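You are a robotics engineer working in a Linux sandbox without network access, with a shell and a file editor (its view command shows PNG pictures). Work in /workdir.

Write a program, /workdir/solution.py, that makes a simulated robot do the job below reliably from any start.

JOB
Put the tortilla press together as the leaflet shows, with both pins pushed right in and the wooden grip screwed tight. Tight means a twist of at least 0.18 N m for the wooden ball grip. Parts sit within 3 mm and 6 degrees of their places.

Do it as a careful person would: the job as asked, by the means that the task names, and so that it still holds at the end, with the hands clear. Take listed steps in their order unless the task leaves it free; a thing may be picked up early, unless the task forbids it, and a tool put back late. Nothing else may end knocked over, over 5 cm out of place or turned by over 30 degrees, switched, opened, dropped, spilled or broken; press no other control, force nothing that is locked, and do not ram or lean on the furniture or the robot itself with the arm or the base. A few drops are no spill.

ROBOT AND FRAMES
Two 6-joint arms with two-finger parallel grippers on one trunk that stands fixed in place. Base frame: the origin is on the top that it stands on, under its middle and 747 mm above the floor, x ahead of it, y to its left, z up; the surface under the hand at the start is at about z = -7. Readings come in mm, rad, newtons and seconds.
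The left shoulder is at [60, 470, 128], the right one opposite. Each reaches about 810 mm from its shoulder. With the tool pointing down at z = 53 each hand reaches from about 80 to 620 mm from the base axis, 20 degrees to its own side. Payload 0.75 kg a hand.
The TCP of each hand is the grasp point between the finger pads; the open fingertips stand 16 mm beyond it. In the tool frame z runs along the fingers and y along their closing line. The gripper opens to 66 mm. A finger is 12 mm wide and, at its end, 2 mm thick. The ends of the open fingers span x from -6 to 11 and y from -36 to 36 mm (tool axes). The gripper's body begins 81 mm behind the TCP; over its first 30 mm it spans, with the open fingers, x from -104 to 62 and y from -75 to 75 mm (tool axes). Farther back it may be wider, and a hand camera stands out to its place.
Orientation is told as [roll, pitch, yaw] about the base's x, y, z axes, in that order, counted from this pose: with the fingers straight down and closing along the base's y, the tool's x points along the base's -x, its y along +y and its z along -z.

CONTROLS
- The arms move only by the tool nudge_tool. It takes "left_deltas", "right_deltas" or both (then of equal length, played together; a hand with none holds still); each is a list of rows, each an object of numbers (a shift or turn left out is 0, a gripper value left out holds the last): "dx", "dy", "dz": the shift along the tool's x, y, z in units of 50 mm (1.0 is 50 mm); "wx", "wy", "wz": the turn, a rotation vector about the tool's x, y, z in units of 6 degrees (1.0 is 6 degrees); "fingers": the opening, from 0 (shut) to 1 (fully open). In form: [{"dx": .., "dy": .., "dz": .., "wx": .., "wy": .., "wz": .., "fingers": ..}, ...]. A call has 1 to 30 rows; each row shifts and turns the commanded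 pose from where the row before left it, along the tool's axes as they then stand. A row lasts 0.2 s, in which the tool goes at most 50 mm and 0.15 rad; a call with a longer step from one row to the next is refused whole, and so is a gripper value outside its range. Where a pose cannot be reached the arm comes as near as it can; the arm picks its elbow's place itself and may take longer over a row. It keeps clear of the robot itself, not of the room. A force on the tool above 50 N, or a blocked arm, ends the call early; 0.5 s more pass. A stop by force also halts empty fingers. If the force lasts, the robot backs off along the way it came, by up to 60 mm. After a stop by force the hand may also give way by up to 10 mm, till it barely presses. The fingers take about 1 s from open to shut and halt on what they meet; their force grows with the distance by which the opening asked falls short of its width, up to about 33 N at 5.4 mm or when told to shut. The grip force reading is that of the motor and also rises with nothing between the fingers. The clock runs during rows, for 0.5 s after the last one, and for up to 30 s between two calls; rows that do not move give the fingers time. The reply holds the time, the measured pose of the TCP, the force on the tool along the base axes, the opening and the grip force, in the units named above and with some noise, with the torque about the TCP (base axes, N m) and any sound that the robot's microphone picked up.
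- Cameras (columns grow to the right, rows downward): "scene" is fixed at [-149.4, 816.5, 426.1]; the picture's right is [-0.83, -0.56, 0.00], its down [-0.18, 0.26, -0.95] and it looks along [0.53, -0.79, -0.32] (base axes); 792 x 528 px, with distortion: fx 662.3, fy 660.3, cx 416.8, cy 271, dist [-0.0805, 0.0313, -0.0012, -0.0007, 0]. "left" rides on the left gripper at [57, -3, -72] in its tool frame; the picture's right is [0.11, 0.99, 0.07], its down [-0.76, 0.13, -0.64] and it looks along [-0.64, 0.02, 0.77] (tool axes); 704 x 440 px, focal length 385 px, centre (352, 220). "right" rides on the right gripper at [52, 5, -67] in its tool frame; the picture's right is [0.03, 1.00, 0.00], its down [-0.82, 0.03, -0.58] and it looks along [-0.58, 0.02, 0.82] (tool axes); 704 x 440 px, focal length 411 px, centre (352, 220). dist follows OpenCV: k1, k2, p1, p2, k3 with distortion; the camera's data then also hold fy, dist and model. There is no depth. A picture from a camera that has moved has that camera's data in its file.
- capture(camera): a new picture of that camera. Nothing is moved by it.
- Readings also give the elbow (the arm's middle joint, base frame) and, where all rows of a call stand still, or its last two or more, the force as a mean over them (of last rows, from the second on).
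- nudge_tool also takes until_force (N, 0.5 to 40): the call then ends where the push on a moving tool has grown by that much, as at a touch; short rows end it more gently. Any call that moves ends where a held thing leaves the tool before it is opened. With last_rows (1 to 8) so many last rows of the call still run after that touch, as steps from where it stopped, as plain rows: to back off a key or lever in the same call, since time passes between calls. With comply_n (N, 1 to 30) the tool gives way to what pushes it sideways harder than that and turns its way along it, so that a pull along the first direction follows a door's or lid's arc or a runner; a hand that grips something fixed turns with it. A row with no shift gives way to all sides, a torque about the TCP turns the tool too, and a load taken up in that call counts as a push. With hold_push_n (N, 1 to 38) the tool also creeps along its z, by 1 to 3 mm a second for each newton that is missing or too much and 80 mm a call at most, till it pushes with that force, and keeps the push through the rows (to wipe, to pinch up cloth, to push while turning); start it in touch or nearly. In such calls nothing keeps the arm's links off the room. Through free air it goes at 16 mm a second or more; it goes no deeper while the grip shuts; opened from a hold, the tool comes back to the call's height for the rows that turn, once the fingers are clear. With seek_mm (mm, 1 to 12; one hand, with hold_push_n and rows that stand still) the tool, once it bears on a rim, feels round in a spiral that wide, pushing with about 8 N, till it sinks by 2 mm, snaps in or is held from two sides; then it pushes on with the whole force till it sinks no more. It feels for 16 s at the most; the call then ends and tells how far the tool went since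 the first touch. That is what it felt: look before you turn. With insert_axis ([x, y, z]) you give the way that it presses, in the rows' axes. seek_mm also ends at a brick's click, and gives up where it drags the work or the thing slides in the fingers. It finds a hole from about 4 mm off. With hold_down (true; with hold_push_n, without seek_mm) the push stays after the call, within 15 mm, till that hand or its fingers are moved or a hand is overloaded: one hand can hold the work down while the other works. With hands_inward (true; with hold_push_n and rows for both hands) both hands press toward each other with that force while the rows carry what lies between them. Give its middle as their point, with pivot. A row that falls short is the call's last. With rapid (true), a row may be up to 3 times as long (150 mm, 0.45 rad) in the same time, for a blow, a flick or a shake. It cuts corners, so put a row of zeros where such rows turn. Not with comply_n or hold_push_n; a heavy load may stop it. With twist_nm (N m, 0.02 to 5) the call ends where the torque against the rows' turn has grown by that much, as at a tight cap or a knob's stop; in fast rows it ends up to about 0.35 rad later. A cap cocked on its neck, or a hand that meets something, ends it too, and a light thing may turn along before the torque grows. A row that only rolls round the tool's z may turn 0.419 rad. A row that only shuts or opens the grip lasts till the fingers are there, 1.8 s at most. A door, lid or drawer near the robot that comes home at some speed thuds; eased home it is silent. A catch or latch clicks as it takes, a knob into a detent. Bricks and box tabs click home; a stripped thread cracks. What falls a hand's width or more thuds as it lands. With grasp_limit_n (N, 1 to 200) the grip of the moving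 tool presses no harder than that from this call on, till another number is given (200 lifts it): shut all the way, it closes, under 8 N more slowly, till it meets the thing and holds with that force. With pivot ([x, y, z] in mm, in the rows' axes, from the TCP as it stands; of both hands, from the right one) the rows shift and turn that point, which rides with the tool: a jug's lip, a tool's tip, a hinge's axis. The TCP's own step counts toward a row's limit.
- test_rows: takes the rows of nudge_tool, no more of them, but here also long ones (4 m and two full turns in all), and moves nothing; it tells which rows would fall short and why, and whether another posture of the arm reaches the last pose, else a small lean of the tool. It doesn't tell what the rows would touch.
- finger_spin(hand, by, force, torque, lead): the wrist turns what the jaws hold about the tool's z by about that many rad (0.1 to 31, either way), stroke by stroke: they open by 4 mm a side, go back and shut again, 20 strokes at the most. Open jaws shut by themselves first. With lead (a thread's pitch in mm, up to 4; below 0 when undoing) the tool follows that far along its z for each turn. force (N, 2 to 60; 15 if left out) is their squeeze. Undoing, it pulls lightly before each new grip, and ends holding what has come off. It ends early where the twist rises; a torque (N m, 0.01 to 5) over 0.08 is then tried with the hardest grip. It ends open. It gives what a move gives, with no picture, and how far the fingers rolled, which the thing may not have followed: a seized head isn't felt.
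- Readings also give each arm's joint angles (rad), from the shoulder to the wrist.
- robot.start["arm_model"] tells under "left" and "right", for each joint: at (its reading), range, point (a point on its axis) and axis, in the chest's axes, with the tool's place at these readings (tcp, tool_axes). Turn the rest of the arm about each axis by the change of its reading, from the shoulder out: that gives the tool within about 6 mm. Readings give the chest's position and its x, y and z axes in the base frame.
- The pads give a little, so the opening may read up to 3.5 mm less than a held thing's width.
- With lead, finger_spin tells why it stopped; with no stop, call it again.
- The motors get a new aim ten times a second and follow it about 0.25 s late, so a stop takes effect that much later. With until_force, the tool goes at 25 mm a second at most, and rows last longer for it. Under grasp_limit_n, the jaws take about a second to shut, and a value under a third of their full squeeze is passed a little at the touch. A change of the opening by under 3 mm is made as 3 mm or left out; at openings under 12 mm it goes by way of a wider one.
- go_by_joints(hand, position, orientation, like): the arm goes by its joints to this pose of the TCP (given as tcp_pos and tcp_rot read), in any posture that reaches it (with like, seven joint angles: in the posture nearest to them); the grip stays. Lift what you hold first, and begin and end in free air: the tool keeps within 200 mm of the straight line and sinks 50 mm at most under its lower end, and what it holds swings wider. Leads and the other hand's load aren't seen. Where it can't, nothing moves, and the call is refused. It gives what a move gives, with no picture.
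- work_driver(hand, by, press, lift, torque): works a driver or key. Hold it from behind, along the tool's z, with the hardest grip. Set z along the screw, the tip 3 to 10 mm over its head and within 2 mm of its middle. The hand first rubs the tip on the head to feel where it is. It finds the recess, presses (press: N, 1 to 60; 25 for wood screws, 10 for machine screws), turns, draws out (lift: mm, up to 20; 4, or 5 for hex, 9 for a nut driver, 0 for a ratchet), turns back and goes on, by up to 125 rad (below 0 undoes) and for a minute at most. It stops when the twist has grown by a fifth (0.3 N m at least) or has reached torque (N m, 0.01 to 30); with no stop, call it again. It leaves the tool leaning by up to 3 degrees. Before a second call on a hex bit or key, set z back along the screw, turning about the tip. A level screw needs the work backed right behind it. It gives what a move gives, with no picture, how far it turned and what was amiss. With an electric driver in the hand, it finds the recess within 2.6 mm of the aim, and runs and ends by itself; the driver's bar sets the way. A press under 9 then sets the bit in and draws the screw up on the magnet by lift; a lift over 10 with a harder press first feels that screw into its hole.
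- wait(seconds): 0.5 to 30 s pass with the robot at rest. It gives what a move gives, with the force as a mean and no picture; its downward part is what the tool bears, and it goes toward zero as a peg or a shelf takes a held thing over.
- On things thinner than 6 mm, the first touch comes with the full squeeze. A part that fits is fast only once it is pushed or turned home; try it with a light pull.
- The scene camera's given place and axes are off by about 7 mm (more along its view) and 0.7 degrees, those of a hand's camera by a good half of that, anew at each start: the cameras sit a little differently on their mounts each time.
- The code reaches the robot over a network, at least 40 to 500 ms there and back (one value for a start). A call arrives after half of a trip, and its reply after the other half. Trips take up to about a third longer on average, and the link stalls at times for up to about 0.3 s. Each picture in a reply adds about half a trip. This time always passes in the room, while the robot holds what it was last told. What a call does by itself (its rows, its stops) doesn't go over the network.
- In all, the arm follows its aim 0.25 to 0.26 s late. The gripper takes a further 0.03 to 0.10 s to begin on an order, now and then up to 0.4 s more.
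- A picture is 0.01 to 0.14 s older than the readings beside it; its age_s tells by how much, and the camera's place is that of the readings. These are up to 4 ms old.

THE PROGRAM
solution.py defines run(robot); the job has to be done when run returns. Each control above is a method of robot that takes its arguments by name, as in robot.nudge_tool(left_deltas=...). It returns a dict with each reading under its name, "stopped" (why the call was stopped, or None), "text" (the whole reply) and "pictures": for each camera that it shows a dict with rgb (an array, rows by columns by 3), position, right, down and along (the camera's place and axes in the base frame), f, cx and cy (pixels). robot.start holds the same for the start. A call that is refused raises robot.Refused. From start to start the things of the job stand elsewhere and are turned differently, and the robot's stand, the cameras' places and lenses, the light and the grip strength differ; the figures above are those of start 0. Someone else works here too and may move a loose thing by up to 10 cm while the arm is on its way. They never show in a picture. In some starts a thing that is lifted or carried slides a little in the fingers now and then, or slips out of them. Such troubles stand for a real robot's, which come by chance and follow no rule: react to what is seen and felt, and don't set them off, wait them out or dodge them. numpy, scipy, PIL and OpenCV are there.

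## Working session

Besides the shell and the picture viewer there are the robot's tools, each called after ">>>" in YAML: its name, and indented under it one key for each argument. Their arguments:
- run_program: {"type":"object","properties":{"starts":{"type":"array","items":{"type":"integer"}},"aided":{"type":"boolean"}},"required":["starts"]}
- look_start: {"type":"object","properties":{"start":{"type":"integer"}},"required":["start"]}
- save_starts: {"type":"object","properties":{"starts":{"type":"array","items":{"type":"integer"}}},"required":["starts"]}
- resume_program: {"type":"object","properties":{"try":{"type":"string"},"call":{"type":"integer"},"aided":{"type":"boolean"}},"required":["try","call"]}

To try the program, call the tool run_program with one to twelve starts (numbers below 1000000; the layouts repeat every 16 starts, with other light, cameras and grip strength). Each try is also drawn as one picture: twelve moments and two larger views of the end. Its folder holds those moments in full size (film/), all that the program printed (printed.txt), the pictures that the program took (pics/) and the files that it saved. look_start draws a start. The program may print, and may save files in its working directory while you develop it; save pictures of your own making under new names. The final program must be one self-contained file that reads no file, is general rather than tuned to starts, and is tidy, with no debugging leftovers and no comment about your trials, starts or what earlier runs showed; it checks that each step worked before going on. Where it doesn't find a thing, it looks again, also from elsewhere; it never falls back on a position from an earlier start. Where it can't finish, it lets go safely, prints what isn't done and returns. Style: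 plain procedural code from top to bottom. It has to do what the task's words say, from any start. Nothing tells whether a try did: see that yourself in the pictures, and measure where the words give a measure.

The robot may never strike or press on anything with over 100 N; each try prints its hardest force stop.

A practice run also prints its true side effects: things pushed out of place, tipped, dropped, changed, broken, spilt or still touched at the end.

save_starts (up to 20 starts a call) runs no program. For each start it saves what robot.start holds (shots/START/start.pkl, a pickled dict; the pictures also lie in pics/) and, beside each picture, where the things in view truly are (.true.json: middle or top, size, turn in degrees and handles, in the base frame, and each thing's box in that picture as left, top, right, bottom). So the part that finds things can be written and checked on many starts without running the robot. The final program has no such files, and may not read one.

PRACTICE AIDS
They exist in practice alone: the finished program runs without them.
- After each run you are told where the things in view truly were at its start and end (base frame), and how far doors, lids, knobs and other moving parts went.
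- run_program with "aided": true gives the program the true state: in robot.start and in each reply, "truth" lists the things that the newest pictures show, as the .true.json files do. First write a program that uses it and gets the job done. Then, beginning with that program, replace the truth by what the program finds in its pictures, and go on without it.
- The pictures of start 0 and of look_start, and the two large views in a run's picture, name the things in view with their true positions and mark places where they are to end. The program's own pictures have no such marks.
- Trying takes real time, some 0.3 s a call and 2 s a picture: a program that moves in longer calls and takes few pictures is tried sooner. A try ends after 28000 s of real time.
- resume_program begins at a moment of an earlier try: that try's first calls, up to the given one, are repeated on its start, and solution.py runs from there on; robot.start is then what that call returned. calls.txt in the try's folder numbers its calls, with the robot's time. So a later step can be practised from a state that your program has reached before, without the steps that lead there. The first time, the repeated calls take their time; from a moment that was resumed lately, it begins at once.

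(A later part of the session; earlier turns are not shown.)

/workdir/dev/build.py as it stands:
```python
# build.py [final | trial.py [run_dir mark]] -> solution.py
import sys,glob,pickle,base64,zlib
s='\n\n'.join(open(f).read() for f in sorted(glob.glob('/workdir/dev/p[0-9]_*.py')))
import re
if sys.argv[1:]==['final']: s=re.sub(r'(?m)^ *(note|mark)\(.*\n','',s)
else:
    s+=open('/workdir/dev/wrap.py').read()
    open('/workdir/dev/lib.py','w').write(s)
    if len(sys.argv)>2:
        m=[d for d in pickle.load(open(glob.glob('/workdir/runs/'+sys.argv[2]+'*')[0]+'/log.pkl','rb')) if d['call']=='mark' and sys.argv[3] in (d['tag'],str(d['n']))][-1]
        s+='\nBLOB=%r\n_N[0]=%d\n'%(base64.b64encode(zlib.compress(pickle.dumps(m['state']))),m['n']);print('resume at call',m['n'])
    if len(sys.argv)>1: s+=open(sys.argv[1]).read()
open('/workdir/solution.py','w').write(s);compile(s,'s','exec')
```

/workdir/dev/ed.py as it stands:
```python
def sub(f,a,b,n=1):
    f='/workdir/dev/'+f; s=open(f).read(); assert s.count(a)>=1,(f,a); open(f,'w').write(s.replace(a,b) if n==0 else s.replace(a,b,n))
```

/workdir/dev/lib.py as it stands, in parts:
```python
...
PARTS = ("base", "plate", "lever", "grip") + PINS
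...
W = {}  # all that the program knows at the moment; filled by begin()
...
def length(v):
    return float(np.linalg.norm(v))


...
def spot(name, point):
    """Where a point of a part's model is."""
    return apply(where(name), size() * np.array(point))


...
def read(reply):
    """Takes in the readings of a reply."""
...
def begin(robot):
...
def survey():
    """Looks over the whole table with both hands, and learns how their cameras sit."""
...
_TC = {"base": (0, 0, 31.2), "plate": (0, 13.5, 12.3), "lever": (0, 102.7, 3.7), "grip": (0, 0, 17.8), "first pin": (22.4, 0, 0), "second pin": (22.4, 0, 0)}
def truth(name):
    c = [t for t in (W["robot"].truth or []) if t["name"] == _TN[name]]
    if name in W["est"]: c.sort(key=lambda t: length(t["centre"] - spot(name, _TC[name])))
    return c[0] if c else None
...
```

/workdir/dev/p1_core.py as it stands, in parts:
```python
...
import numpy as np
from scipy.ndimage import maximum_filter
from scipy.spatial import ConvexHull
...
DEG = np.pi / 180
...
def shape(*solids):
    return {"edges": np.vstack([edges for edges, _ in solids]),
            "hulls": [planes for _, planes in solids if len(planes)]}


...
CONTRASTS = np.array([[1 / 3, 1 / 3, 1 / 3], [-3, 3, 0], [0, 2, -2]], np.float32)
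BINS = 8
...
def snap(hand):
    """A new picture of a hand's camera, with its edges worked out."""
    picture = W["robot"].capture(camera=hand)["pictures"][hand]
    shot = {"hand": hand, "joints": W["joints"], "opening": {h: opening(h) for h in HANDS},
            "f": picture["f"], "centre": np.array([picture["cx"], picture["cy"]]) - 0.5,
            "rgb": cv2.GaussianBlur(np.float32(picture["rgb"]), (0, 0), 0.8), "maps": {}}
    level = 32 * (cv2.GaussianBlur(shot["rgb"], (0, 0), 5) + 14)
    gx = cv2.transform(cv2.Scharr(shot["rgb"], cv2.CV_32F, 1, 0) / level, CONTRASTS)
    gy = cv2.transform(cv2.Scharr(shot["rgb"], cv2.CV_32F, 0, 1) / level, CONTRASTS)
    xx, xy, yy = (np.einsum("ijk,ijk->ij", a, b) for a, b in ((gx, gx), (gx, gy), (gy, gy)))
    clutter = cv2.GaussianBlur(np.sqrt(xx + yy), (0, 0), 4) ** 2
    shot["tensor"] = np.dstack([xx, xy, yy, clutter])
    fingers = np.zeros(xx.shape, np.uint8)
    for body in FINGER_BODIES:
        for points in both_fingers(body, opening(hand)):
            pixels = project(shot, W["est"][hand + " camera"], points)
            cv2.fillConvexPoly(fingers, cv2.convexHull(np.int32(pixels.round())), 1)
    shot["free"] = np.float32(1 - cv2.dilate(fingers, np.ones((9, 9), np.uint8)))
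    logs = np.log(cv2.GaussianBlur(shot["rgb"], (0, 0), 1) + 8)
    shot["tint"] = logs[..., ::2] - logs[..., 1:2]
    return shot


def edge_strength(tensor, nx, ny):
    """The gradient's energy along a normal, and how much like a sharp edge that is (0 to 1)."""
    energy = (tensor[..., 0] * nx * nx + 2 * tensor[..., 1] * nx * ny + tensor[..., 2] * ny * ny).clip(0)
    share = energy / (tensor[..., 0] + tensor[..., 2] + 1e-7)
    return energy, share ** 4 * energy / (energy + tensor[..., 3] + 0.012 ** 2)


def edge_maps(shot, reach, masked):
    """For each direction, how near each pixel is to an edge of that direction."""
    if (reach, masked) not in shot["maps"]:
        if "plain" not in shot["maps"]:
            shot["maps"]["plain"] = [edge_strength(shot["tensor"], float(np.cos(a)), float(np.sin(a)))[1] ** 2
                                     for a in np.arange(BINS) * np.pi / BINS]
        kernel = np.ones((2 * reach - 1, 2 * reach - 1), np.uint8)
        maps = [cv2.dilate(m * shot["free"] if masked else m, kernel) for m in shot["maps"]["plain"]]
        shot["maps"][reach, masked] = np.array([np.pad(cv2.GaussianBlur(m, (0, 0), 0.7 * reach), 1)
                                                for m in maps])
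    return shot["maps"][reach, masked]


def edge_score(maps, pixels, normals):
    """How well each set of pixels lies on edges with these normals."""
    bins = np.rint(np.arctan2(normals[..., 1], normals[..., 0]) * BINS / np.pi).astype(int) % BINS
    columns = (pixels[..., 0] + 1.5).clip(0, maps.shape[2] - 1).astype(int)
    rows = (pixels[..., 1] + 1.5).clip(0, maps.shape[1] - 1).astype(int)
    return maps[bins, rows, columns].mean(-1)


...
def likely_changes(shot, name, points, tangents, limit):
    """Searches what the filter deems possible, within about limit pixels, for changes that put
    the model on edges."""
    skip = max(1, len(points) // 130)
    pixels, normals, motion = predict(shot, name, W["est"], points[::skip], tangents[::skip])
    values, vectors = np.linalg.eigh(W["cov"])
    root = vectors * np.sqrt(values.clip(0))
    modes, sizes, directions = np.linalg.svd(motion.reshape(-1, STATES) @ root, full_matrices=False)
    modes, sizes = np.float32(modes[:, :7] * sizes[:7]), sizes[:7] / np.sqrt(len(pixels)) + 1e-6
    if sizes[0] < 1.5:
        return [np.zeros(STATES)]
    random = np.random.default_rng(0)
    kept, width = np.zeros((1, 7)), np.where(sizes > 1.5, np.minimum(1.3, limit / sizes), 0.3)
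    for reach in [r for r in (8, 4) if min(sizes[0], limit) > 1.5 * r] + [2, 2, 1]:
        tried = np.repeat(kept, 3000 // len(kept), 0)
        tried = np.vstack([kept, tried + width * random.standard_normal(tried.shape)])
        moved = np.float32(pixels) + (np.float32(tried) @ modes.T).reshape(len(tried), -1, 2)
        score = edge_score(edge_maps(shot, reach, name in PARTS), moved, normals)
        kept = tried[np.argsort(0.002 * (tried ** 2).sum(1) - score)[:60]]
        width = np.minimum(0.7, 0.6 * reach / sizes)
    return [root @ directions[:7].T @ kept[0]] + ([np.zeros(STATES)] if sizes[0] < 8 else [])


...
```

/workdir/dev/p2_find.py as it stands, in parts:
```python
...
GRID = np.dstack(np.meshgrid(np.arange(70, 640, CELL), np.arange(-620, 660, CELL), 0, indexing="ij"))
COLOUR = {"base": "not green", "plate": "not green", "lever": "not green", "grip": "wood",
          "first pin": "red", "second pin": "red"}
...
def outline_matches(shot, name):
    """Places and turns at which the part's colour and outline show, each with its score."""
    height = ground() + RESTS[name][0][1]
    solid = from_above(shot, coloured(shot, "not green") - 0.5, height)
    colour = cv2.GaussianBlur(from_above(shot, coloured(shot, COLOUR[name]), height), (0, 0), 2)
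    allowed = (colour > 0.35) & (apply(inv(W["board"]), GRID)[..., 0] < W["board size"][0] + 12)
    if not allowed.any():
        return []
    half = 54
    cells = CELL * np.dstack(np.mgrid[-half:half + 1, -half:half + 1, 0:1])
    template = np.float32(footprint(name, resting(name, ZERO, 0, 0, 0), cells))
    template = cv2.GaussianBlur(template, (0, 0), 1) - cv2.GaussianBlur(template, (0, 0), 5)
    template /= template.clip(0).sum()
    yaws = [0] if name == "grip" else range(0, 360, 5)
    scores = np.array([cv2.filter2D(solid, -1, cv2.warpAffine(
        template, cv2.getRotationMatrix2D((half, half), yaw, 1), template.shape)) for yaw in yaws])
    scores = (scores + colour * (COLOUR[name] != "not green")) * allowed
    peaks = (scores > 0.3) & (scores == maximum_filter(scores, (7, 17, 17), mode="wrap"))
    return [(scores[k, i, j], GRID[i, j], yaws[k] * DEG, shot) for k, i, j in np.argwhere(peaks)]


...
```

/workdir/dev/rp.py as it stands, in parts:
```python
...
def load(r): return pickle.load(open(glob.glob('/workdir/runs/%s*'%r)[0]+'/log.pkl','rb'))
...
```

```bash
cd /workdir/dev; cat p7_pins.py p8_grip.py p9_run.py; cat rp.py | head -60; cat o_srch.py
```

```text
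# ---------------------------------------------------------------- the pins

HOLD_DOWN_SPOTS = ((-35, 44), (-45, 38), (-52, 14), (-52, -14))  # between the plate's ribs, y toward the hinge


def pin_pose(name, out, roll=0):
    """A pin on its hinge's axis, that far short of being right in."""
    return seat(name) @ pose(-out * X, roll * DEG * X)


def feed(name, depth, aim):
    """Feeds the held pin's tip along a line to that depth. It never draws back to correct the
    aim, since the joints lose their way when they turn back."""
    for _ in range(10):
        x, y, z = miss(name) + shaft() * X - aim
        if x > depth or force(hand_of(name)) @ seat(name)[:3, 0] < -15:
            return
        step = 2.5 if not -5 < x < 0 or max(abs(y), abs(z)) < 0.8 else max(0, -z)
        settle(name, pin_pose(name, shaft() - x - step) @ pose(aim), size() * PIN_TIP, (0.5, 0.7, 0.7), 1)


def enter_hinge(name, roll):
    """Aims the held pin's tip at the hole, and a little around it if it meets the rim."""
    bring(name, pose((-shaft() - 20, 0, 3), roll * DEG * X))
    for y, z in ((0, 0.4), (0, 1.3), (0, -0.6), (-0.8, 0.4), (0.8, 0.4), (0, 2.2), (0, 0.4), (0, -1.5)):
        move(name, pin_pose(name, shaft() + 15, roll), 5)
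        feed(name, -7.5, (0, y, z))
        watch(name)
        feed(name, 3.5, (0, y, z))
        seen = watch(name, 1.2, 0.04)
        note('entered', miss(name) + shaft() * X)
        if seen and engaged(name, 2.5):
            return
    raise Setback(f"the {name} doesn't find its hole")


def hold_down(name):
    """Presses on the plate with the free hand, as near to the pin's hinge as there is room: first
    toward the plate's stop, then down and against the pin."""
    hand, plans = OTHER[hand_of(name)], []
    nearer = pose(miss(name)[0] * seat(name)[:3, 0])
    for (x, y), swing, pitch in product(HOLD_DOWN_SPOTS, range(-50, 51, 10), (35, 42)):
        at = spot("base", (x, y * np.sign(HINGE[name][1]), 30))
        T = (pose(at, (heading(at - SHOULDER[hand]) + swing * DEG) * Z)
             @ turn((180 - pitch) * DEG * Y) @ pose(-FINGERTIP))
        plans.append((min(100 * joint_margin(hand, T), 15) + 0.15 * y - 0.01 * abs(swing)
                      + min(room_for(hand, T, 0), room_for(hand, nearer @ T, 0), 12), T))
    goal = max(plans, key=lambda plan: plan[0])[1]
    note('hold down', apply(inv(where("base")) @ goal, FINGERTIP), round(room_for(hand, nearer @ goal, 0)))
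    fingers(hand, 4)
    travel(hand, raised(goal, 15))
    settle(hand, raised(goal, 6), FINGERTIP, 2.5, 4)
    settle(hand, raised(goal, -3), FINGERTIP, (4, 4, 2), 1)
    for sideways, down in ((3 * Y, 18), (X, 30), (4 * X, 40)):
        bear(hand, where("base")[:3, :3] @ sideways - (down - force(hand)[2]) * Z)
    note('held', apply(inv(where("base")) @ where(hand), FINGERTIP), force(hand))


def push_home(name, roll):
    """Pushes the pin on until its head meets the ear. If it sits so tight that it takes the press
    along, the other hand holds the press. If it sticks half way, it is drawn out again.
    The soft arm sinks as it falls behind its command, so it is lifted by as much."""
    hand, helped, stalls, lag = hand_of(name), False, 0, 0
    yaw = base_state()[2]
    for _ in range(50):
        before = -miss(name)[0]
        step = min(before + 3, 4 if stalls or before > shaft() - 18 else 6.5)
        guide(name, pin_pose(name, before - step, roll), 1.2 * (Y + Z), 0.6 * lag, 3)
        seen = watch(name, 1.5, 0.04)
        out, push = -miss(name)[0], -force(hand) @ seat(name)[:3, 0]
        lag = np.clip(step - before + out, 0, 4)
        stalls = stalls + 1 if before - out < 1 or not seen else 0
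        note('  push', miss(name), round(push), base_state() / [1, 1, DEG])
        dragged = abs(wrap(base_state()[2] - yaw)) > 2 * DEG
        stuck = push > 40 or stalls > 8 or (helped and dragged and stalls > 2)
        if (seen and out < 1.3 and stalls + (before < 0.5) > helped) or stuck or abs(miss(name)[1]) > 4:
            break
        if not helped and out > 1.3 and (stalls > 1 or dragged):
            hold_down(name)
            watch(name, 1.5, 0.04)
            helped, stalls, yaw = True, 0, base_state()[2]
    home = engaged(name) and out < 10
    ease(hand)
    for _ in range(0 if home else 5):
        if -miss(name)[0] < shaft() + 3:
            move(name, pin_pose(name, 20 - miss(name)[0], roll), 4)
            watch(name, 3, 0.06)
    if helped:
        ease(OTHER[hand])
    for arm in [hand] * bool(home) + [OTHER[hand]] * helped:
        let_go(arm)
    return home


def check_pin(name):
    """Looks from above whether the pin's head is against the ear."""
    assume(name, inv(where("base")) @ seat(name), (3, 0.3, 0.3), 0.01, "base")
    hand = taker(name)
    park(OTHER[hand])
    loosen("base", (2, 2, 0), 0.02 * Z)
    for swing in (35, -35):
        target = spot(name, 15 * X)
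        shot = look(hand, target, heading(target - SHOULDER[hand]) + swing * DEG, 62 * DEG, 185)
        if see(shot, "base") and see(shot, name):
            note('checked', name, miss(name))
            if -1.6 < miss(name)[0] < 3:
                return
    W["fitted"].discard(name)
    raise Setback(f"the {name} isn't right in")


def set_pin(name):
    hand = take(name)
    roll = min((0, 15, -15, 30, -30), key=lambda roll: abs(roll) / 40 + strain(
        hand, tool_for(name, pin_pose(name, 0, roll)), 17, obstacles(*PARTS)))
    if not engaged(name):
        enter_hinge(name, roll)
    if not push_home(name, roll):
        if not engaged(name) and on_top(name):
            W["fitted"].remove(STEPS[STEPS.index(name) - 1])
        raise Setback(f"the {name} doesn't go through its hinge")
    check_pin(name)
# ---------------------------------------------------------------- the grip

STROKE_END = 2.3  # how far the wrist rolls to either side
TIGHT = 0.18  # N m


def lower_on_stud():
    hand, top = hand_of("grip"), size() * (STUD_TOP[2] - BOSS_TOP)
    roll = joints_for(hand, tool_for("grip", seat("grip")))[5]
    bring("grip", pose((top + 12) * Z, roll * Z))
    for _ in range(6):
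        move("grip", raised(seat("grip"), top + 6), 5)
        settle("grip", raised(seat("grip"), top + 4), ZERO, (1.5, 1.5, 2), 6)
        watch("grip", both=True)
        settle("grip", raised(seat("grip"), top + 2), ZERO, (0.7, 0.7, 1.5))
        for height in (top - 2, top - 5, top - 8):
            settle("grip", raised(seat("grip"), height), ZERO, (0.8, 0.8, 1.2), 2)
        seen = watch("grip", 0.8, 0.04, True)
        note('on stud', miss("grip"), where("grip")[:2, 2] / DEG, W["est"]["grip"][:3, 3])
        if seen and engaged("grip", 3):
            return
    raise Setback("the grip doesn't go on the stud")


def roll_wrist(hand, by, step=0.4, **options):
    count = max(1, int(np.ceil(abs(by) / step)))
    W["aim"][hand] = W["aim"][hand] + by * np.r_[ZERO, Z]
    return nudge(hand, [{"wz": float(by / count / (6 * DEG))}] * count, **options)


def twist(hand):
    """The greatest torque against the wrist as it rolls on a little."""
    torque = 0
    for _ in range(6):
        roll_wrist(hand, 0.02)
        torque = max(torque, -where(hand)[:3, 2] @ W["reply"][hand + "_ft_torque"])
        if torque > 2.3 * TIGHT:
            break
    return torque


def tighten(hand, idle):
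    """Squeezes harder by steps until the twist is well over the mark. The pads slip before the
    thread can come to harm."""
    for squeeze in (17, 24, 200, 200):
        fingers(hand, 0, grasp_limit_n=squeeze)
        torque = twist(hand) - idle
        note('twist', squeeze, round(torque, 2), round(idle, 2))
        if torque > 1.6 * TIGHT or (squeeze > 17 and torque < 0.3 * TIGHT):
            break
    return torque


def grip_on_stud(hand):
    """Measures how far down the grip has come, with the fingers open round it."""
    loosen("grip", (0.4, 0.4, 1.5), 0.02)
    loosen("lever", 0.3, (0.003, 0, 0.015))
    loosen("base", (1, 1, 0), 0.01 * Z)
    for eye in (OTHER[hand], hand):
        shot = snap(eye)
        if [see(shot, part) for part in ("base", "lever", "grip")][-1]:
            return engaged("grip")
    return False


def screw_tight():
    """Turns the grip down stroke by stroke, with a light squeeze, and then tightens it."""
    hand, idle, torque = hand_of("grip"), None, 0
    fingers(hand, 0, grasp_limit_n=12)
    del W["held"][hand]
    attach("grip", "lever")
    for _ in range(14):
        free = roll_wrist(hand, STROKE_END - W["joints"][hand][5], 0.2, twist_nm=0.1)
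        if idle is not None and (not free or miss("grip")[2] < 0.5):
            torque = tighten(hand, idle)
        fingers(hand, 52)
        roll_wrist(hand, -STROKE_END - 0.4 - W["joints"][hand][5])
        if not grip_on_stud(hand):
            break
        note('stroke', free, miss("grip"), base_state() / [1, 1, DEG])
        if torque > 1.25 * TIGHT and miss("grip")[2] < 1.8:
            let_go(hand)
            return
        if idle is None:
            roll_wrist(hand, 0.05)
            idle = twist(hand)
        settle(hand, where("grip") @ pose(30 * size() * Z), ZERO, (1, 1, 2), 6)
        fingers(hand, 0, grasp_limit_n=12)
    raise Setback("the grip doesn't screw tight")


def screw_grip():
    take("grip")
    if not engaged("grip"):
        lower_on_stud()
    mark('on stud')
    screw_tight()
# ---------------------------------------------------------------- the job

def set_aside(name):
    """Lays a held part back where it came from, or else on a free spot of the board nearby."""
    hand, posts, origin, plans = hand_of(name), obstacles()[::3], W["taken from"], []
    edges, places = size() * SHAPES[name]["edges"][::8, :3], [origin]
    for x, y, yaw, rest in product(range(200, 441, 40), range(0, 481, 40), range(4), RESTS[name]):
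        T = resting(name, (x, y * SIDE[hand]), yaw * np.pi / 2, *rest[:2])
        places.append(raised(T, ground() - apply(T, edges)[:, 2].min()))
    for T in places:
        points, tool = apply(T, edges), tool_for(name, T)
        beyond = (abs(apply(inv(W["board"]), points)[:, :2]) + 15 - W["board size"]).max()
        plans.append((max(0, 25 - gap_to(posts * [1, 1, 0], points * [1, 1, 0], 0)) + 0.5 * max(0, beyond)
                      + 10 * strain(hand, tool, 45, posts) + 300 * max(0, 0.8 + tool[2, 2])
                      + 0.02 * length(T[:2, 3] - origin[:2, 3]), T))
    goal = min(plans, key=lambda plan: plan[0])[1]
    travel(name, raised(goal, 16))
    for height in (11, 6, 1):
        settle(name, raised(goal, height), size() * MIDDLE[name], 2, 2)


def clear_hands():
    """Eases both arms, puts down what they still hold, and takes them away from the work."""
    for hand, (name, width) in list(W["held"].items()):
        if opening(hand) < 0.45 * width or engaged(name):
            let_go(hand)
    for hand in sorted(HANDS, key=lambda hand: hand in W["held"]):
        ease(hand)
        if hand in W["held"]:
            set_aside(W["held"][hand][0])
        elif opening(hand) > 8:
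            fingers(hand, opening(hand) + 8)
        if where(hand)[2, 3] < ground() + 130:
            let_go(hand)
        park(hand)


def next_step():
    """Does the first step that is still to do. True when none is left and the pins are still in."""
    name = next((name for name in STEPS if name not in W["fitted"]), None)
    if name is None:
        for _ in range(4):
            inspect_press("right")
            if not any(straighten(part) for part in EYE):
                break
        for pin in PINS:
            check_pin(pin)
        return True
    if name == "grip":
        inspect_press(worker(name))
    locate(name, taker(name))
    if make_room(name):
        locate(name, taker(name))
    if name in EYE:
        lay(name)
    elif name in PINS:
        set_pin(name)
    else:
        screw_grip()
    W["fitted"].add(name)
    mark(name)
    return False


def run(robot):
    begin(robot)
    done = False
    for attempt in range(ATTEMPTS + 2):
        try:
            if attempt:
                clear_hands()
            if attempt >= ATTEMPTS:
                break
            if "board" not in W:
                survey()
            elif not done:
                inspect_press(HANDS[attempt % 2])
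            mark('base known')
            while not done:
                done = next_step()
            for hand in HANDS:
                park(hand)
            print("The tortilla press is put together.")
            return
        except (Setback, robot.Refused) as trouble:
            print(f"Setback: {trouble}.")
            mark('setback')
    print("Not fitted: " + ", ".join(name for name in STEPS if name not in W["fitted"]) + ".")
import os;os.environ["OMP_NUM_THREADS"]=os.environ["OPENBLAS_NUM_THREADS"]="1"
import sys,glob,pickle;sys.path.insert(0,'/workdir/dev')
import lib
from lib import *
from lib import _snap,_see,_cp,_TC,_TN
def load(r): return pickle.load(open(glob.glob('/workdir/runs/%s*'%r)[0]+'/log.pkl','rb'))
class Fake:
    def __init__(s,d): s.d=d
    def capture(s,camera): return {'pictures':{camera:{**s.d['picture'],'rgb':cv2.imdecode(s.d['picture']['rgb'],1)}}}
def reshot(d,state=None):
    W.update(_cp.deepcopy(state or d['state']));W['reply']=d['reply'];W['robot']=Fake(d);W.setdefault('shots',[]);return _snap(d['kw']['camera'])
def overlay(shot,fits,z=1):
    im=cv2.resize(((shot['rgb'][:,:,::-1]/255.)**.6*255).astype(np.uint8),None,fx=z,fy=z,interpolation=cv2.INTER_CUBIC);P=[]
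    for name,est,ok in fits:
        e=in_sight(shot,name,est)
        if len(e[0]):
            P=predict(shot,name,est,*e)[0]
            for u in P: cv2.circle(im,tuple((((u+.5)*z-.5)*8).round().astype(int).tolist()),8,((255,255,0) if name!='base' else (0,255,255)) if ok else (255,0,255),-1,cv2.LINE_AA,3)
    return np.ascontiguousarray(im[::-1,::-1]),((np.array([703,439])-np.median(P,0))*z if len(P) else np.array([352,220])*z)
def sheet(ims,cols,out='/tmp/m.png'):
    while len(ims)%cols: ims.append(ims[0]*0)
    cv2.imwrite(out,np.vstack([np.hstack(ims[i:i+cols]) for i in range(0,len(ims),cols)]))
def label(im,t): cv2.putText(im,t,(3,14),0,.45,(0,0,0),3);cv2.putText(im,t,(3,14),0,.45,(255,255,255),1);return im
if __name__=='__main__':
    # rp.py zoom run:a-b run:n ...   zoom<=1 whole picture; >1 crop round the last fitted part
    z=float(sys.argv[1]);ims=[]
    for a in sys.argv[2:]:
        r,ns=a.split(':');L=load(r)
        for n in ns.split(','):
          n,_,xy=n.partition('@');lo,hi=int(n.split('-')[0]),int(n.split('-')[-1])
          for d in L:
            if d['call']=='capture' and lo<=d['n']<=hi:
                s=reshot(d)
                if d['fits']: W['parent']=d['fits'][-1]['parent']
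                im,c=overlay(s,[(f['name'],f['est'],f['ok']) for f in d['fits']],max(z,1))
                if xy: c=np.array(list(map(float,xy.split('x'))))*z
                im=cv2.resize(im,None,fx=z,fy=z,interpolation=cv2.INTER_AREA) if z<=1 else cv2.getRectSubPix(im,(400,340),tuple(map(float,c)))
                ims.append(label(im,'%s:%d %s '%(r,d['n'],s['hand'][0])+' '.join('%s %.2f'%(f['name'][:3],f['q']) for f in d['fits'])))
    sheet(ims,min(len(ims),max(1,1450//ims[0].shape[1])))
__all__=[k for k in globals() if not k.startswith('__')]
from rp import *
ims=[]
name=sys.argv[1]
for a in sys.argv[2:]:
    r,n=a.split(':'); ns=list(map(int,n.split(',')))
    shots=[reshot(d) for d in load(r) if d['call']=='capture' and d['n'] in ns]
    ok=search(name,shots); print(a,ok,middle(name),where(name)[2,:3])
    for s,k in zip(shots,ns): ims.append(label(overlay(s,[(name,W['est'],ok)])[0],'%s:%d'%(r,k)))
sheet(ims,2)
```

```bash
cd /workdir; for s in 50 57 62; do echo == $s; cat runs/039_start$s/calls.txt | tr '\n' ';'; echo; ls -la --time-style=full-iso runs/039_start$s runs/039_start$s/pics | head -30; done; head -40 runs/039_start48/calls.txt | tr '\n' ';'; free -m; cat /sys/fs/cgroup/memory.max /sys/fs/cgroup/memory.peak /sys/fs/cgroup/memory.events 2>/dev/null; dmesg 2>/dev/null | tail
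```

```text
== 50
1 3.8 s nudge_tool;2 4.0 s capture;3 6.2 s nudge_tool;4 6.3 s capture;5 8.1 s nudge_tool;6 8.2 s capture;7 11.7 s nudge_tool;8 13.5 s nudge_tool;9 13.7 s capture;10 15.8 s nudge_tool;11 16.0 s capture;12 17.7 s nudge_tool;13 17.9 s capture;14 21.3 s nudge_tool;15 26.0 s nudge_tool;16 26.5 s capture;17 30.6 s nudge_tool;18 31.0 s capture;
runs/039_start50:
total 996
drwxr-xr-x  4 agent agent   4096 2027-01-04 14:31:54.495266338 +0000 .
drwxr-xr-x 85 agent agent   4096 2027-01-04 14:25:05.095249070 +0000 ..
-rw-r--r--  1 agent agent    339 1970-01-01 00:00:00.000000000 +0000 calls.txt
drwxr-xr-x  2 agent agent   4096 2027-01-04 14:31:54.303266330 +0000 film
-rw-r--r--  1 agent agent 911335 1970-01-01 00:00:00.000000000 +0000 film.png
drwxr-xr-x  2 agent agent   4096 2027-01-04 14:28:24.007257460 +0000 pics
-rw-r--r--  1 agent agent      0 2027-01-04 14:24:36.799041242 +0000 printed.txt
-rw-r--r--  1 agent agent  83995 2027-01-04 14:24:36.476984132 +0000 solution.py

runs/039_start50/pics:
total 4964
drwxr-xr-x 2 agent agent   4096 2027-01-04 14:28:24.007257460 +0000 .
drwxr-xr-x 4 agent agent   4096 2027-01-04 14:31:54.495266338 +0000 ..
-rw-r--r-- 1 agent agent    193 1970-01-01 00:00:00.000000000 +0000 000_left.json
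-rw-r--r-- 1 agent agent 410224 1970-01-01 00:00:00.000000000 +0000 000_left.png
-rw-r--r-- 1 agent agent    197 1970-01-01 00:00:00.000000000 +0000 000_right.json
-rw-r--r-- 1 agent agent 464960 1970-01-01 00:00:00.000000000 +0000 000_right.png
-rw-r--r-- 1 agent agent    275 1970-01-01 00:00:00.000000000 +0000 000_scene.json
-rw-r--r-- 1 agent agent 462792 1970-01-01 00:00:00.000000000 +0000 000_scene.png
-rw-r--r-- 1 agent agent    197 1970-01-01 00:00:00.000000000 +0000 002_left.json
-rw-r--r-- 1 agent agent 388220 1970-01-01 00:00:00.000000000 +0000 002_left.png
-rw-r--r-- 1 agent agent    195 1970-01-01 00:00:00.000000000 +0000 005_left.json
-rw-r--r-- 1 agent agent 409484 1970-01-01 00:00:00.000000000 +0000 005_left.png
-rw-r--r-- 1 agent agent    196 1970-01-01 00:00:00.000000000 +0000 007_left.json
-rw-r--r-- 1 agent agent 416254 1970-01-01 00:00:00.000000000 +0000 007_left.png
-rw-r--r-- 1 agent agent    193 1970-01-01 00:00:00.000000000 +0000 011_right.json
-rw-r--r-- 1 agent agent 478915 1970-01-01 00:00:00.000000000 +0000 011_right.png
-rw-r--r-- 1 agent agent    194 1970-01-01 00:00:00.000000000 +0000 013_right.json
== 57
1 1.8 s nudge_tool;2 1.9 s capture;3 4.0 s nudge_tool;4 4.1 s capture;5 5.8 s nudge_tool;6 5.9 s capture;7 9.4 s nudge_tool;8 11.3 s nudge_tool;9 11.4 s capture;10 13.6 s nudge_tool;11 13.7 s capture;12 15.6 s nudge_tool;13 15.7 s capture;14 19.1 s nudge_tool;15 39.0 s nudge_tool;16 39.1 s capture;17 42.6 s nudge_tool;18 42.7 s capture;19 46.4 s nudge_tool;20 50.9 s nudge_tool;21 51.0 s capture;22 54.5 s nudge_tool;23 54.6 s capture;
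runs/039_start57:
total 1184
drwxr-xr-x  4 agent agent    4096 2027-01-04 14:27:38.223255529 +0000 .
drwxr-xr-x 85 agent agent    4096 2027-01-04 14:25:05.095249070 +0000 ..
-rw-r--r--  1 agent agent     437 1970-01-01 00:00:00.000000000 +0000 calls.txt
drwxr-xr-x  2 agent agent    4096 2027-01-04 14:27:38.103255524 +0000 film
-rw-r--r--  1 agent agent 1103427 1970-01-01 00:00:00.000000000 +0000 film.png
drwxr-xr-x  2 agent agent    4096 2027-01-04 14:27:31.991255266 +0000 pics
-rw-r--r--  1 agent agent       0 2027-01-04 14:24:06.667930530 +0000 printed.txt
-rw-r--r--  1 agent agent   83995 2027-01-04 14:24:06.268746665 +0000 solution.py

runs/039_start57/pics:
total 5912
drwxr-xr-x 2 agent agent   4096 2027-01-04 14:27:31.991255266 +0000 .
drwxr-xr-x 4 agent agent   4096 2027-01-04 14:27:38.223255529 +0000 ..
-rw-r--r-- 1 agent agent    193 1970-01-01 00:00:00.000000000 +0000 000_left.json
-rw-r--r-- 1 agent agent 427751 1970-01-01 00:00:00.000000000 +0000 000_left.png
-rw-r--r-- 1 agent agent    195 1970-01-01 00:00:00.000000000 +0000 000_right.json
-rw-r--r-- 1 agent agent 417211 1970-01-01 00:00:00.000000000 +0000 000_right.png
-rw-r--r-- 1 agent agent    276 1970-01-01 00:00:00.000000000 +0000 000_scene.json
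-rw-r--r-- 1 agent agent 533463 1970-01-01 00:00:00.000000000 +0000 000_scene.png
-rw-r--r-- 1 agent agent    196 1970-01-01 00:00:00.000000000 +0000 002_left.json
-rw-r--r-- 1 agent agent 462657 1970-01-01 00:00:00.000000000 +0000 002_left.png
-rw-r--r-- 1 agent agent    196 1970-01-01 00:00:00.000000000 +0000 004_left.json
-rw-r--r-- 1 agent agent 478990 1970-01-01 00:00:00.000000000 +0000 004_left.png
-rw-r--r-- 1 agent agent    195 1970-01-01 00:00:00.000000000 +0000 007_left.json
-rw-r--r-- 1 agent agent 476787 1970-01-01 00:00:00.000000000 +0000 007_left.png
-rw-r--r-- 1 agent agent    197 1970-01-01 00:00:00.000000000 +0000 011_right.json
-rw-r--r-- 1 agent agent 427790 1970-01-01 00:00:00.000000000 +0000 011_right.png
-rw-r--r-- 1 agent agent    195 1970-01-01 00:00:00.000000000 +0000 013_right.json
== 62
1 3.6 s nudge_tool;2 3.7 s capture;3 5.7 s nudge_tool;4 5.8 s capture;5 7.4 s nudge_tool;6 7.5 s capture;7 10.8 s nudge_tool;8 12.7 s nudge_tool;9 12.8 s capture;10 14.8 s nudge_tool;11 14.9 s capture;12 16.5 s nudge_tool;13 16.6 s capture;14 19.9 s nudge_tool;
runs/039_start62:
total 1020
drwxr-xr-x  4 agent agent   4096 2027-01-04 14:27:32.147255273 +0000 .
drwxr-xr-x 85 agent agent   4096 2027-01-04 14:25:05.095249070 +0000 ..
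-rw-r--r--  1 agent agent    261 1970-01-01 00:00:00.000000000 +0000 calls.txt
drwxr-xr-x  2 agent agent   4096 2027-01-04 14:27:31.939255264 +0000 film
-rw-r--r--  1 agent agent 937911 1970-01-01 00:00:00.000000000 +0000 film.png
drwxr-xr-x  2 agent agent   4096 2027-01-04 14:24:52.782702814 +0000 pics
-rw-r--r--  1 agent agent      0 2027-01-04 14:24:33.411247734 +0000 printed.txt
-rw-r--r--  1 agent agent  83995 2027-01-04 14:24:33.083682384 +0000 solution.py

runs/039_start62/pics:
total 3880
drwxr-xr-x 2 agent agent   4096 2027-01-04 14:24:52.782702814 +0000 .
drwxr-xr-x 4 agent agent   4096 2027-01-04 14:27:32.147255273 +0000 ..
-rw-r--r-- 1 agent agent    193 1970-01-01 00:00:00.000000000 +0000 000_left.json
-rw-r--r-- 1 agent agent 460495 1970-01-01 00:00:00.000000000 +0000 000_left.png
-rw-r--r-- 1 agent agent    196 1970-01-01 00:00:00.000000000 +0000 000_right.json
-rw-r--r-- 1 agent agent 364351 1970-01-01 00:00:00.000000000 +0000 000_right.png
-rw-r--r-- 1 agent agent    276 1970-01-01 00:00:00.000000000 +0000 000_scene.json
-rw-r--r-- 1 agent agent 500356 1970-01-01 00:00:00.000000000 +0000 000_scene.png
-rw-r--r-- 1 agent agent    196 1970-01-01 00:00:00.000000000 +0000 002_left.json
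-rw-r--r-- 1 agent agent 452277 1970-01-01 00:00:00.000000000 +0000 002_left.png
-rw-r--r-- 1 agent agent    196 1970-01-01 00:00:00.000000000 +0000 005_left.json
-rw-r--r-- 1 agent agent 461348 1970-01-01 00:00:00.000000000 +0000 005_left.png
-rw-r--r-- 1 agent agent    197 1970-01-01 00:00:00.000000000 +0000 007_left.json
-rw-r--r-- 1 agent agent 466601 1970-01-01 00:00:00.000000000 +0000 007_left.png
-rw-r--r-- 1 agent agent    196 1970-01-01 00:00:00.000000000 +0000 011_right.json
-rw-r--r-- 1 agent agent 391134 1970-01-01 00:00:00.000000000 +0000 011_right.png
-rw-r--r-- 1 agent agent    194 1970-01-01 00:00:00.000000000 +0000 013_right.json
1 2.0 s nudge_tool;2 2.3 s capture;3 4.6 s nudge_tool;4 4.8 s capture;5 6.8 s nudge_tool;6 7.0 s capture;7 10.8 s nudge_tool;8 12.9 s nudge_tool;9 13.1 s capture;10 15.4 s nudge_tool;11 15.9 s capture;12 18.2 s nudge_tool;13 19.0 s capture;14 23.6 s nudge_tool;15 57.9 s nudge_tool;16 58.5 s capture;17 62.5 s nudge_tool;18 62.9 s capture;19 67.3 s nudge_tool;20 71.9 s nudge_tool;21 72.5 s capture;22 76.5 s nudge_tool;23 77.0 s capture;24 83.4 s nudge_tool;25 84.0 s capture;26 88.2 s nudge_tool;27 88.5 s capture;28 97.0 s nudge_tool;29 97.7 s capture;30 99.7 s nudge_tool;31 101.6 s nudge_tool;32 102.9 s nudge_tool;33 104.8 s nudge_tool;34 106.3 s nudge_tool;35 107.9 s nudge_tool;36 109.2 s nudge_tool;37 110.7 s nudge_tool;38 112.5 s nudge_tool;39 114.4 s nudge_tool;40 114.8 s capture;               total        used        free      shared  buff/cache   available
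Mem:            3984         302        3740          13         132        3682
Swap:              0           0           0
```

```bash
cd /workdir/dev; cat ed.py; python3 - <<'E'
from ed import sub
sub('p1_core.py','''    """For each direction, how near each pixel is to an edge of that direction."""
    if (reach, masked) not in shot["maps"]:
        if "plain" not in shot["maps"]:
            shot["maps"]["plain"] = [edge_strength(shot["tensor"], float(np.cos(a)), float(np.sin(a)))[1] ** 2
                                     for a in np.arange(BINS) * np.pi / BINS]
        kernel = np.ones((2 * reach - 1, 2 * reach - 1), np.uint8)
        maps = [cv2.dilate(m * shot["free"] if masked else m, kernel) for m in shot["maps"]["plain"]]
        shot["maps"][reach, masked] = np.array([np.pad(cv2.GaussianBlur(m, (0, 0), 0.7 * reach), 1)
                                                for m in maps])
    return shot["maps"][reach, masked]


def edge_score(maps, pixels, normals):
    """How well each set of pixels lies on edges with these normals."""
    bins = np.rint(np.arctan2(normals[..., 1], normals[..., 0]) * BINS / np.pi).astype(int) % BINS
    columns = (pixels[..., 0] + 1.5).clip(0, maps.shape[2] - 1).astype(int)
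    rows = (pixels[..., 1] + 1.5).clip(0, maps.shape[1] - 1).astype(int)
    return maps[bins, rows, columns].mean(-1)
''','''    """For each direction, how near the picture's points are to an edge of that direction (0 to 255),
    and how many pixels lie between these points."""
    known, pitch = shot["maps"], max(1, reach // 2)
    if not known:
        angles = np.arange(BINS, dtype=np.float32) * np.pi / BINS
        known["plain"] = [np.uint8(255 * edge_strength(shot["tensor"], np.cos(a), np.sin(a))[1] ** 2)
                          for a in angles]
    if (reach, masked) not in known:
        kernel = np.ones((2 * reach - 1, 2 * reach - 1), np.uint8)
        maps = [cv2.GaussianBlur(cv2.dilate(m * shot["free"] if masked else m, kernel), (0, 0), 0.7 * reach)
                for m in known["plain"]]
        known[reach, masked] = np.array([np.pad(m[::pitch, ::pitch], 1) for m in maps])
    return known[reach, masked], pitch


def edge_score(maps, pitch, pixels, normals):
    """How well each set of pixels lies on edges with these normals."""
    bins = np.rint(np.arctan2(normals[..., 1], normals[..., 0]) * BINS / np.pi).astype(int) % BINS
    columns = (pixels[..., 0] / pitch + 1.5).clip(0, maps.shape[2] - 1).astype(int)
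    rows = (pixels[..., 1] / pitch + 1.5).clip(0, maps.shape[1] - 1).astype(int)
    return maps[bins, rows, columns].mean(-1) / 255
''')
sub('p1_core.py','edge_score(edge_maps(','edge_score(*edge_maps(')
sub('p1_core.py','''            "f": picture["f"], "centre": np.array([picture["cx"], picture["cy"]]) - 0.5,
            "rgb": cv2.GaussianBlur(np.float32(picture["rgb"]), (0, 0), 0.8), "maps": {}}
    level = 32 * (cv2.GaussianBlur(shot["rgb"], (0, 0), 5) + 14)
    gx = cv2.transform(cv2.Scharr(shot["rgb"], cv2.CV_32F, 1, 0) / level, CONTRASTS)
    gy = cv2.transform(cv2.Scharr(shot["rgb"], cv2.CV_32F, 0, 1) / level, CONTRASTS)
''','''            "f": picture["f"], "centre": np.array([picture["cx"], picture["cy"]]) - 0.5,
            "rgb": picture["rgb"], "maps": {}}
    rgb = cv2.GaussianBlur(np.float32(picture["rgb"]), (0, 0), 0.8)
    level = 32 * (cv2.GaussianBlur(rgb, (0, 0), 5) + 14)
    gx = cv2.transform(cv2.Scharr(rgb, cv2.CV_32F, 1, 0) / level, CONTRASTS)
    gy = cv2.transform(cv2.Scharr(rgb, cv2.CV_32F, 0, 1) / level, CONTRASTS)
''')
sub('p1_core.py','''    shot["free"] = np.float32(1 - cv2.dilate(fingers, np.ones((9, 9), np.uint8)))
    logs = np.log(cv2.GaussianBlur(shot["rgb"], (0, 0), 1) + 8)
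''','''    shot["free"] = 1 - cv2.dilate(fingers, np.ones((9, 9), np.uint8))
    logs = np.log(cv2.GaussianBlur(rgb, (0, 0), 1) + 8)
''')
sub('p2_find.py','''    scores = np.array([cv2.filter2D(solid, -1, cv2.warpAffine(
        template, cv2.getRotationMatrix2D((half, half), yaw, 1), template.shape)) for yaw in yaws])
    scores = (scores + colour * (COLOUR[name] != "not green")) * allowed
    peaks = (scores > 0.3) & (scores == maximum_filter(scores, (7, 17, 17), mode="wrap"))
    return [(scores[k, i, j], GRID[i, j], yaws[k] * DEG, shot) for k, i, j in np.argwhere(peaks)]
''','''    area = find_objects(np.uint8(solid != 0))[0]
    scores = np.array([cv2.filter2D(solid[area], -1, cv2.warpAffine(
        template, cv2.getRotationMatrix2D((half, half), yaw, 1), template.shape),
        borderType=cv2.BORDER_CONSTANT) for yaw in yaws])
    scores += colour[area] * (COLOUR[name] != "not green")
    scores *= allowed[area]
    peaks = (scores > 0.3) & (scores == maximum_filter(scores, (7, 17, 17), mode=("wrap", "nearest", "nearest")))
    return [(scores[k, i, j], GRID[area][i, j], yaws[k] * DEG, shot) for k, i, j in np.argwhere(peaks)]
''')
sub('p1_core.py','import maximum_filter','import find_objects, maximum_filter')
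E
python3 build.py; python3 o_mem.py 039_start48; python3 -c "import numpy;print(numpy.__version__)"
```

```text
def sub(f,a,b,n=1):
    f='/workdir/dev/'+f; s=open(f).read(); assert s.count(a)>=1,(f,a); open(f,'w').write(s.replace(a,b) if n==0 else s.replace(a,b,n))
before 128
nudge 0 131 0.3
nudge 2 135 0.4
nudge 4 140 0.4
nudge 6 157 0.5
nudge 7 157 0.5
nudge 9 165 0.6
nudge 11 183 0.6
nudge 13 191 0.7
nudge 14 232 10.2
nudge 16 252 10.2
nudge 18 223 10.5
nudge 19 223 10.5
nudge 21 252 10.6
peak 269
[0] located base True [-0.2 -6.2 -1.3] [-0.  0.  1.] [0.43, 0.35]
[0] located base True [ 1.8  0.3 -0.9] [-0.  0.  1.] [0.39, 0.36]
base [288.7 -46.6  19.8]
plate [252.9 160.1  10.2]
lever [ 321.6 -198.4   16.1]
grip [338.2 321.2  27. ]
first pin [ 387.7 -396.1   10.6]
second pin [ 321.6 -337.8   14.5]
2.3.5
```

```bash
cd /workdir/dev; cat > o_sur.py <<'E'
import os;os.environ["OMP_NUM_THREADS"]=os.environ["OPENBLAS_NUM_THREADS"]="1"
import sys,glob,pickle,importlib.util
spec=importlib.util.spec_from_file_location('l',sys.argv[1]); lib=importlib.util.module_from_spec(spec); spec.loader.exec_module(lib)
globals().update({k:v for k,v in vars(lib).items() if not k.startswith('__')}); cv2.setNumThreads(1)
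lib.snap=_snap; lib.see=_see
for run in sorted(sum([glob.glob('/workdir/runs/%s*'%a) for a in sys.argv[2:]],[])):
    if not os.path.exists(run+'/log.pkl'): continue
    L=pickle.load(open(run+'/log.pkl','rb')); st=L[0]['start']
    calls=[d for d in L if d['call']=='capture'][:14]
    class R:
        start=st; i=0; Refused=KeyError; truth=st['truth']
        def nudge_tool(s,**k): return W['reply']
        def capture(s,camera):
            d=calls[s.i]; s.i+=1; assert d['kw']['camera']==camera; read(d['reply']); return {'pictures':{camera:{**d['picture'],'rgb':cv2.imdecode(d['picture']['rgb'],1)}}}
    W.clear(); begin(R())
    try: survey()
    except Exception as e: print('ERR',repr(e))
    print(run[-11:],' '.join('%s %s'%(n[:3],'%4.1f'%length(truth(n)['centre']-spot(n,_TC[n])) if n in W['est'] and truth(n) else ' -- ') for n in PARTS),flush=True)
E
(python3 o_sur.py ../runs/039_start48/solution.py 034 035 039 > /tmp/a.txt & python3 o_sur.py lib.py 034 035 039 > /tmp/b.txt; wait); paste /tmp/a.txt /tmp/b.txt
```

```text
034_start45 bas  3.4 pla 14.5 lev 12.6 gri 16.2 fir  7.1 sec  5.7	034_start45 bas  3.7 pla  3.6 lev  6.9 gri 14.0 fir  7.8 sec  6.2
034_start46 bas  2.7 pla  3.2 lev  5.9 gri  --  fir  5.1 sec  6.4	034_start46 bas  1.4 pla  2.3 lev  3.3 gri  --  fir  7.6 sec  3.7
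034_start47 bas  5.1 pla  8.8 lev 13.0 gri  7.1 fir  8.4 sec 10.7	034_start47 bas  5.1 pla  7.8 lev 13.1 gri  6.8 fir  8.7 sec 10.6
035_start51 bas  4.5 pla  6.3 lev  4.2 gri 10.2 fir  5.1 sec  8.0	035_start51 bas  4.5 pla  6.4 lev  3.9 gri 10.3 fir  5.1 sec  8.0
035_start52 bas  4.7 pla  5.5 lev  6.1 gri 11.6 fir  4.0 sec  5.1	035_start52 bas  4.7 pla  5.5 lev  6.1 gri 11.6 fir  4.0 sec  5.6
035_start54 bas  2.1 pla  4.1 lev  7.5 gri 12.1 fir  8.8 sec 13.4	035_start54 bas  2.1 pla  4.2 lev  7.5 gri 16.6 fir  8.7 sec 13.5
035_start61 bas  2.9 pla  5.8 lev  5.0 gri 15.9 fir  7.6 sec 11.4	035_start61 bas  2.8 pla  5.6 lev  5.0 gri 15.8 fir  7.6 sec  9.8
039_start48 bas  9.5 pla  7.3 lev 14.7 gri 12.5 fir 13.1 sec 11.4	039_start48 bas  9.4 pla  9.2 lev 12.2 gri 13.8 fir 13.8 sec 12.1
039_start49 bas  5.9 pla  7.6 lev  8.5 gri  8.2 fir  8.7 sec 16.8	039_start49 bas  6.0 pla  7.9 lev  9.1 gri  7.8 fir  8.5 sec 17.9
039_start53 bas  8.2 pla 10.7 lev  7.6 gri 30.5 fir 15.5 sec  9.2	039_start53 bas  8.3 pla 10.5 lev  7.4 gri 30.4 fir 12.5 sec  9.2
039_start55 bas  1.7 pla  5.2 lev 21.1 gri 26.4 fir  9.0 sec 11.2	039_start55 bas  1.6 pla  5.0 lev 20.6 gri 26.2 fir  8.7 sec 11.0
039_start56 bas  2.9 pla  4.0 lev  4.4 gri 44.1 fir 16.6 sec 11.4	039_start56 bas  2.9 pla  4.2 lev  4.0 gri 44.2 fir 16.4 sec 11.2
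039_start58 bas  4.8 pla  4.3 lev  5.6 gri  7.0 fir 12.2 sec  9.9	039_start58 bas  4.8 pla  4.3 lev  5.6 gri  6.9 fir 12.2 sec 14.6
039_start59 bas  6.4 pla  5.5 lev  4.0 gri 10.2 fir 10.4 sec  7.3	039_start59 bas  6.4 pla  5.7 lev  4.0 gri 10.3 fir 10.4 sec  7.2
039_start60 bas  1.7 pla 10.0 lev 12.1 gri 11.7 fir  7.5 sec  1.9	039_start60 bas  1.8 pla 10.1 lev 32.0 gri 11.7 fir  7.2 sec  2.3
039_start63 bas  9.3 pla  6.5 lev  8.1 gri  --  fir  7.1 sec  8.3	039_start63 bas  9.2 pla  6.5 lev  5.7 gri  --  fir  7.9 sec  8.2
```

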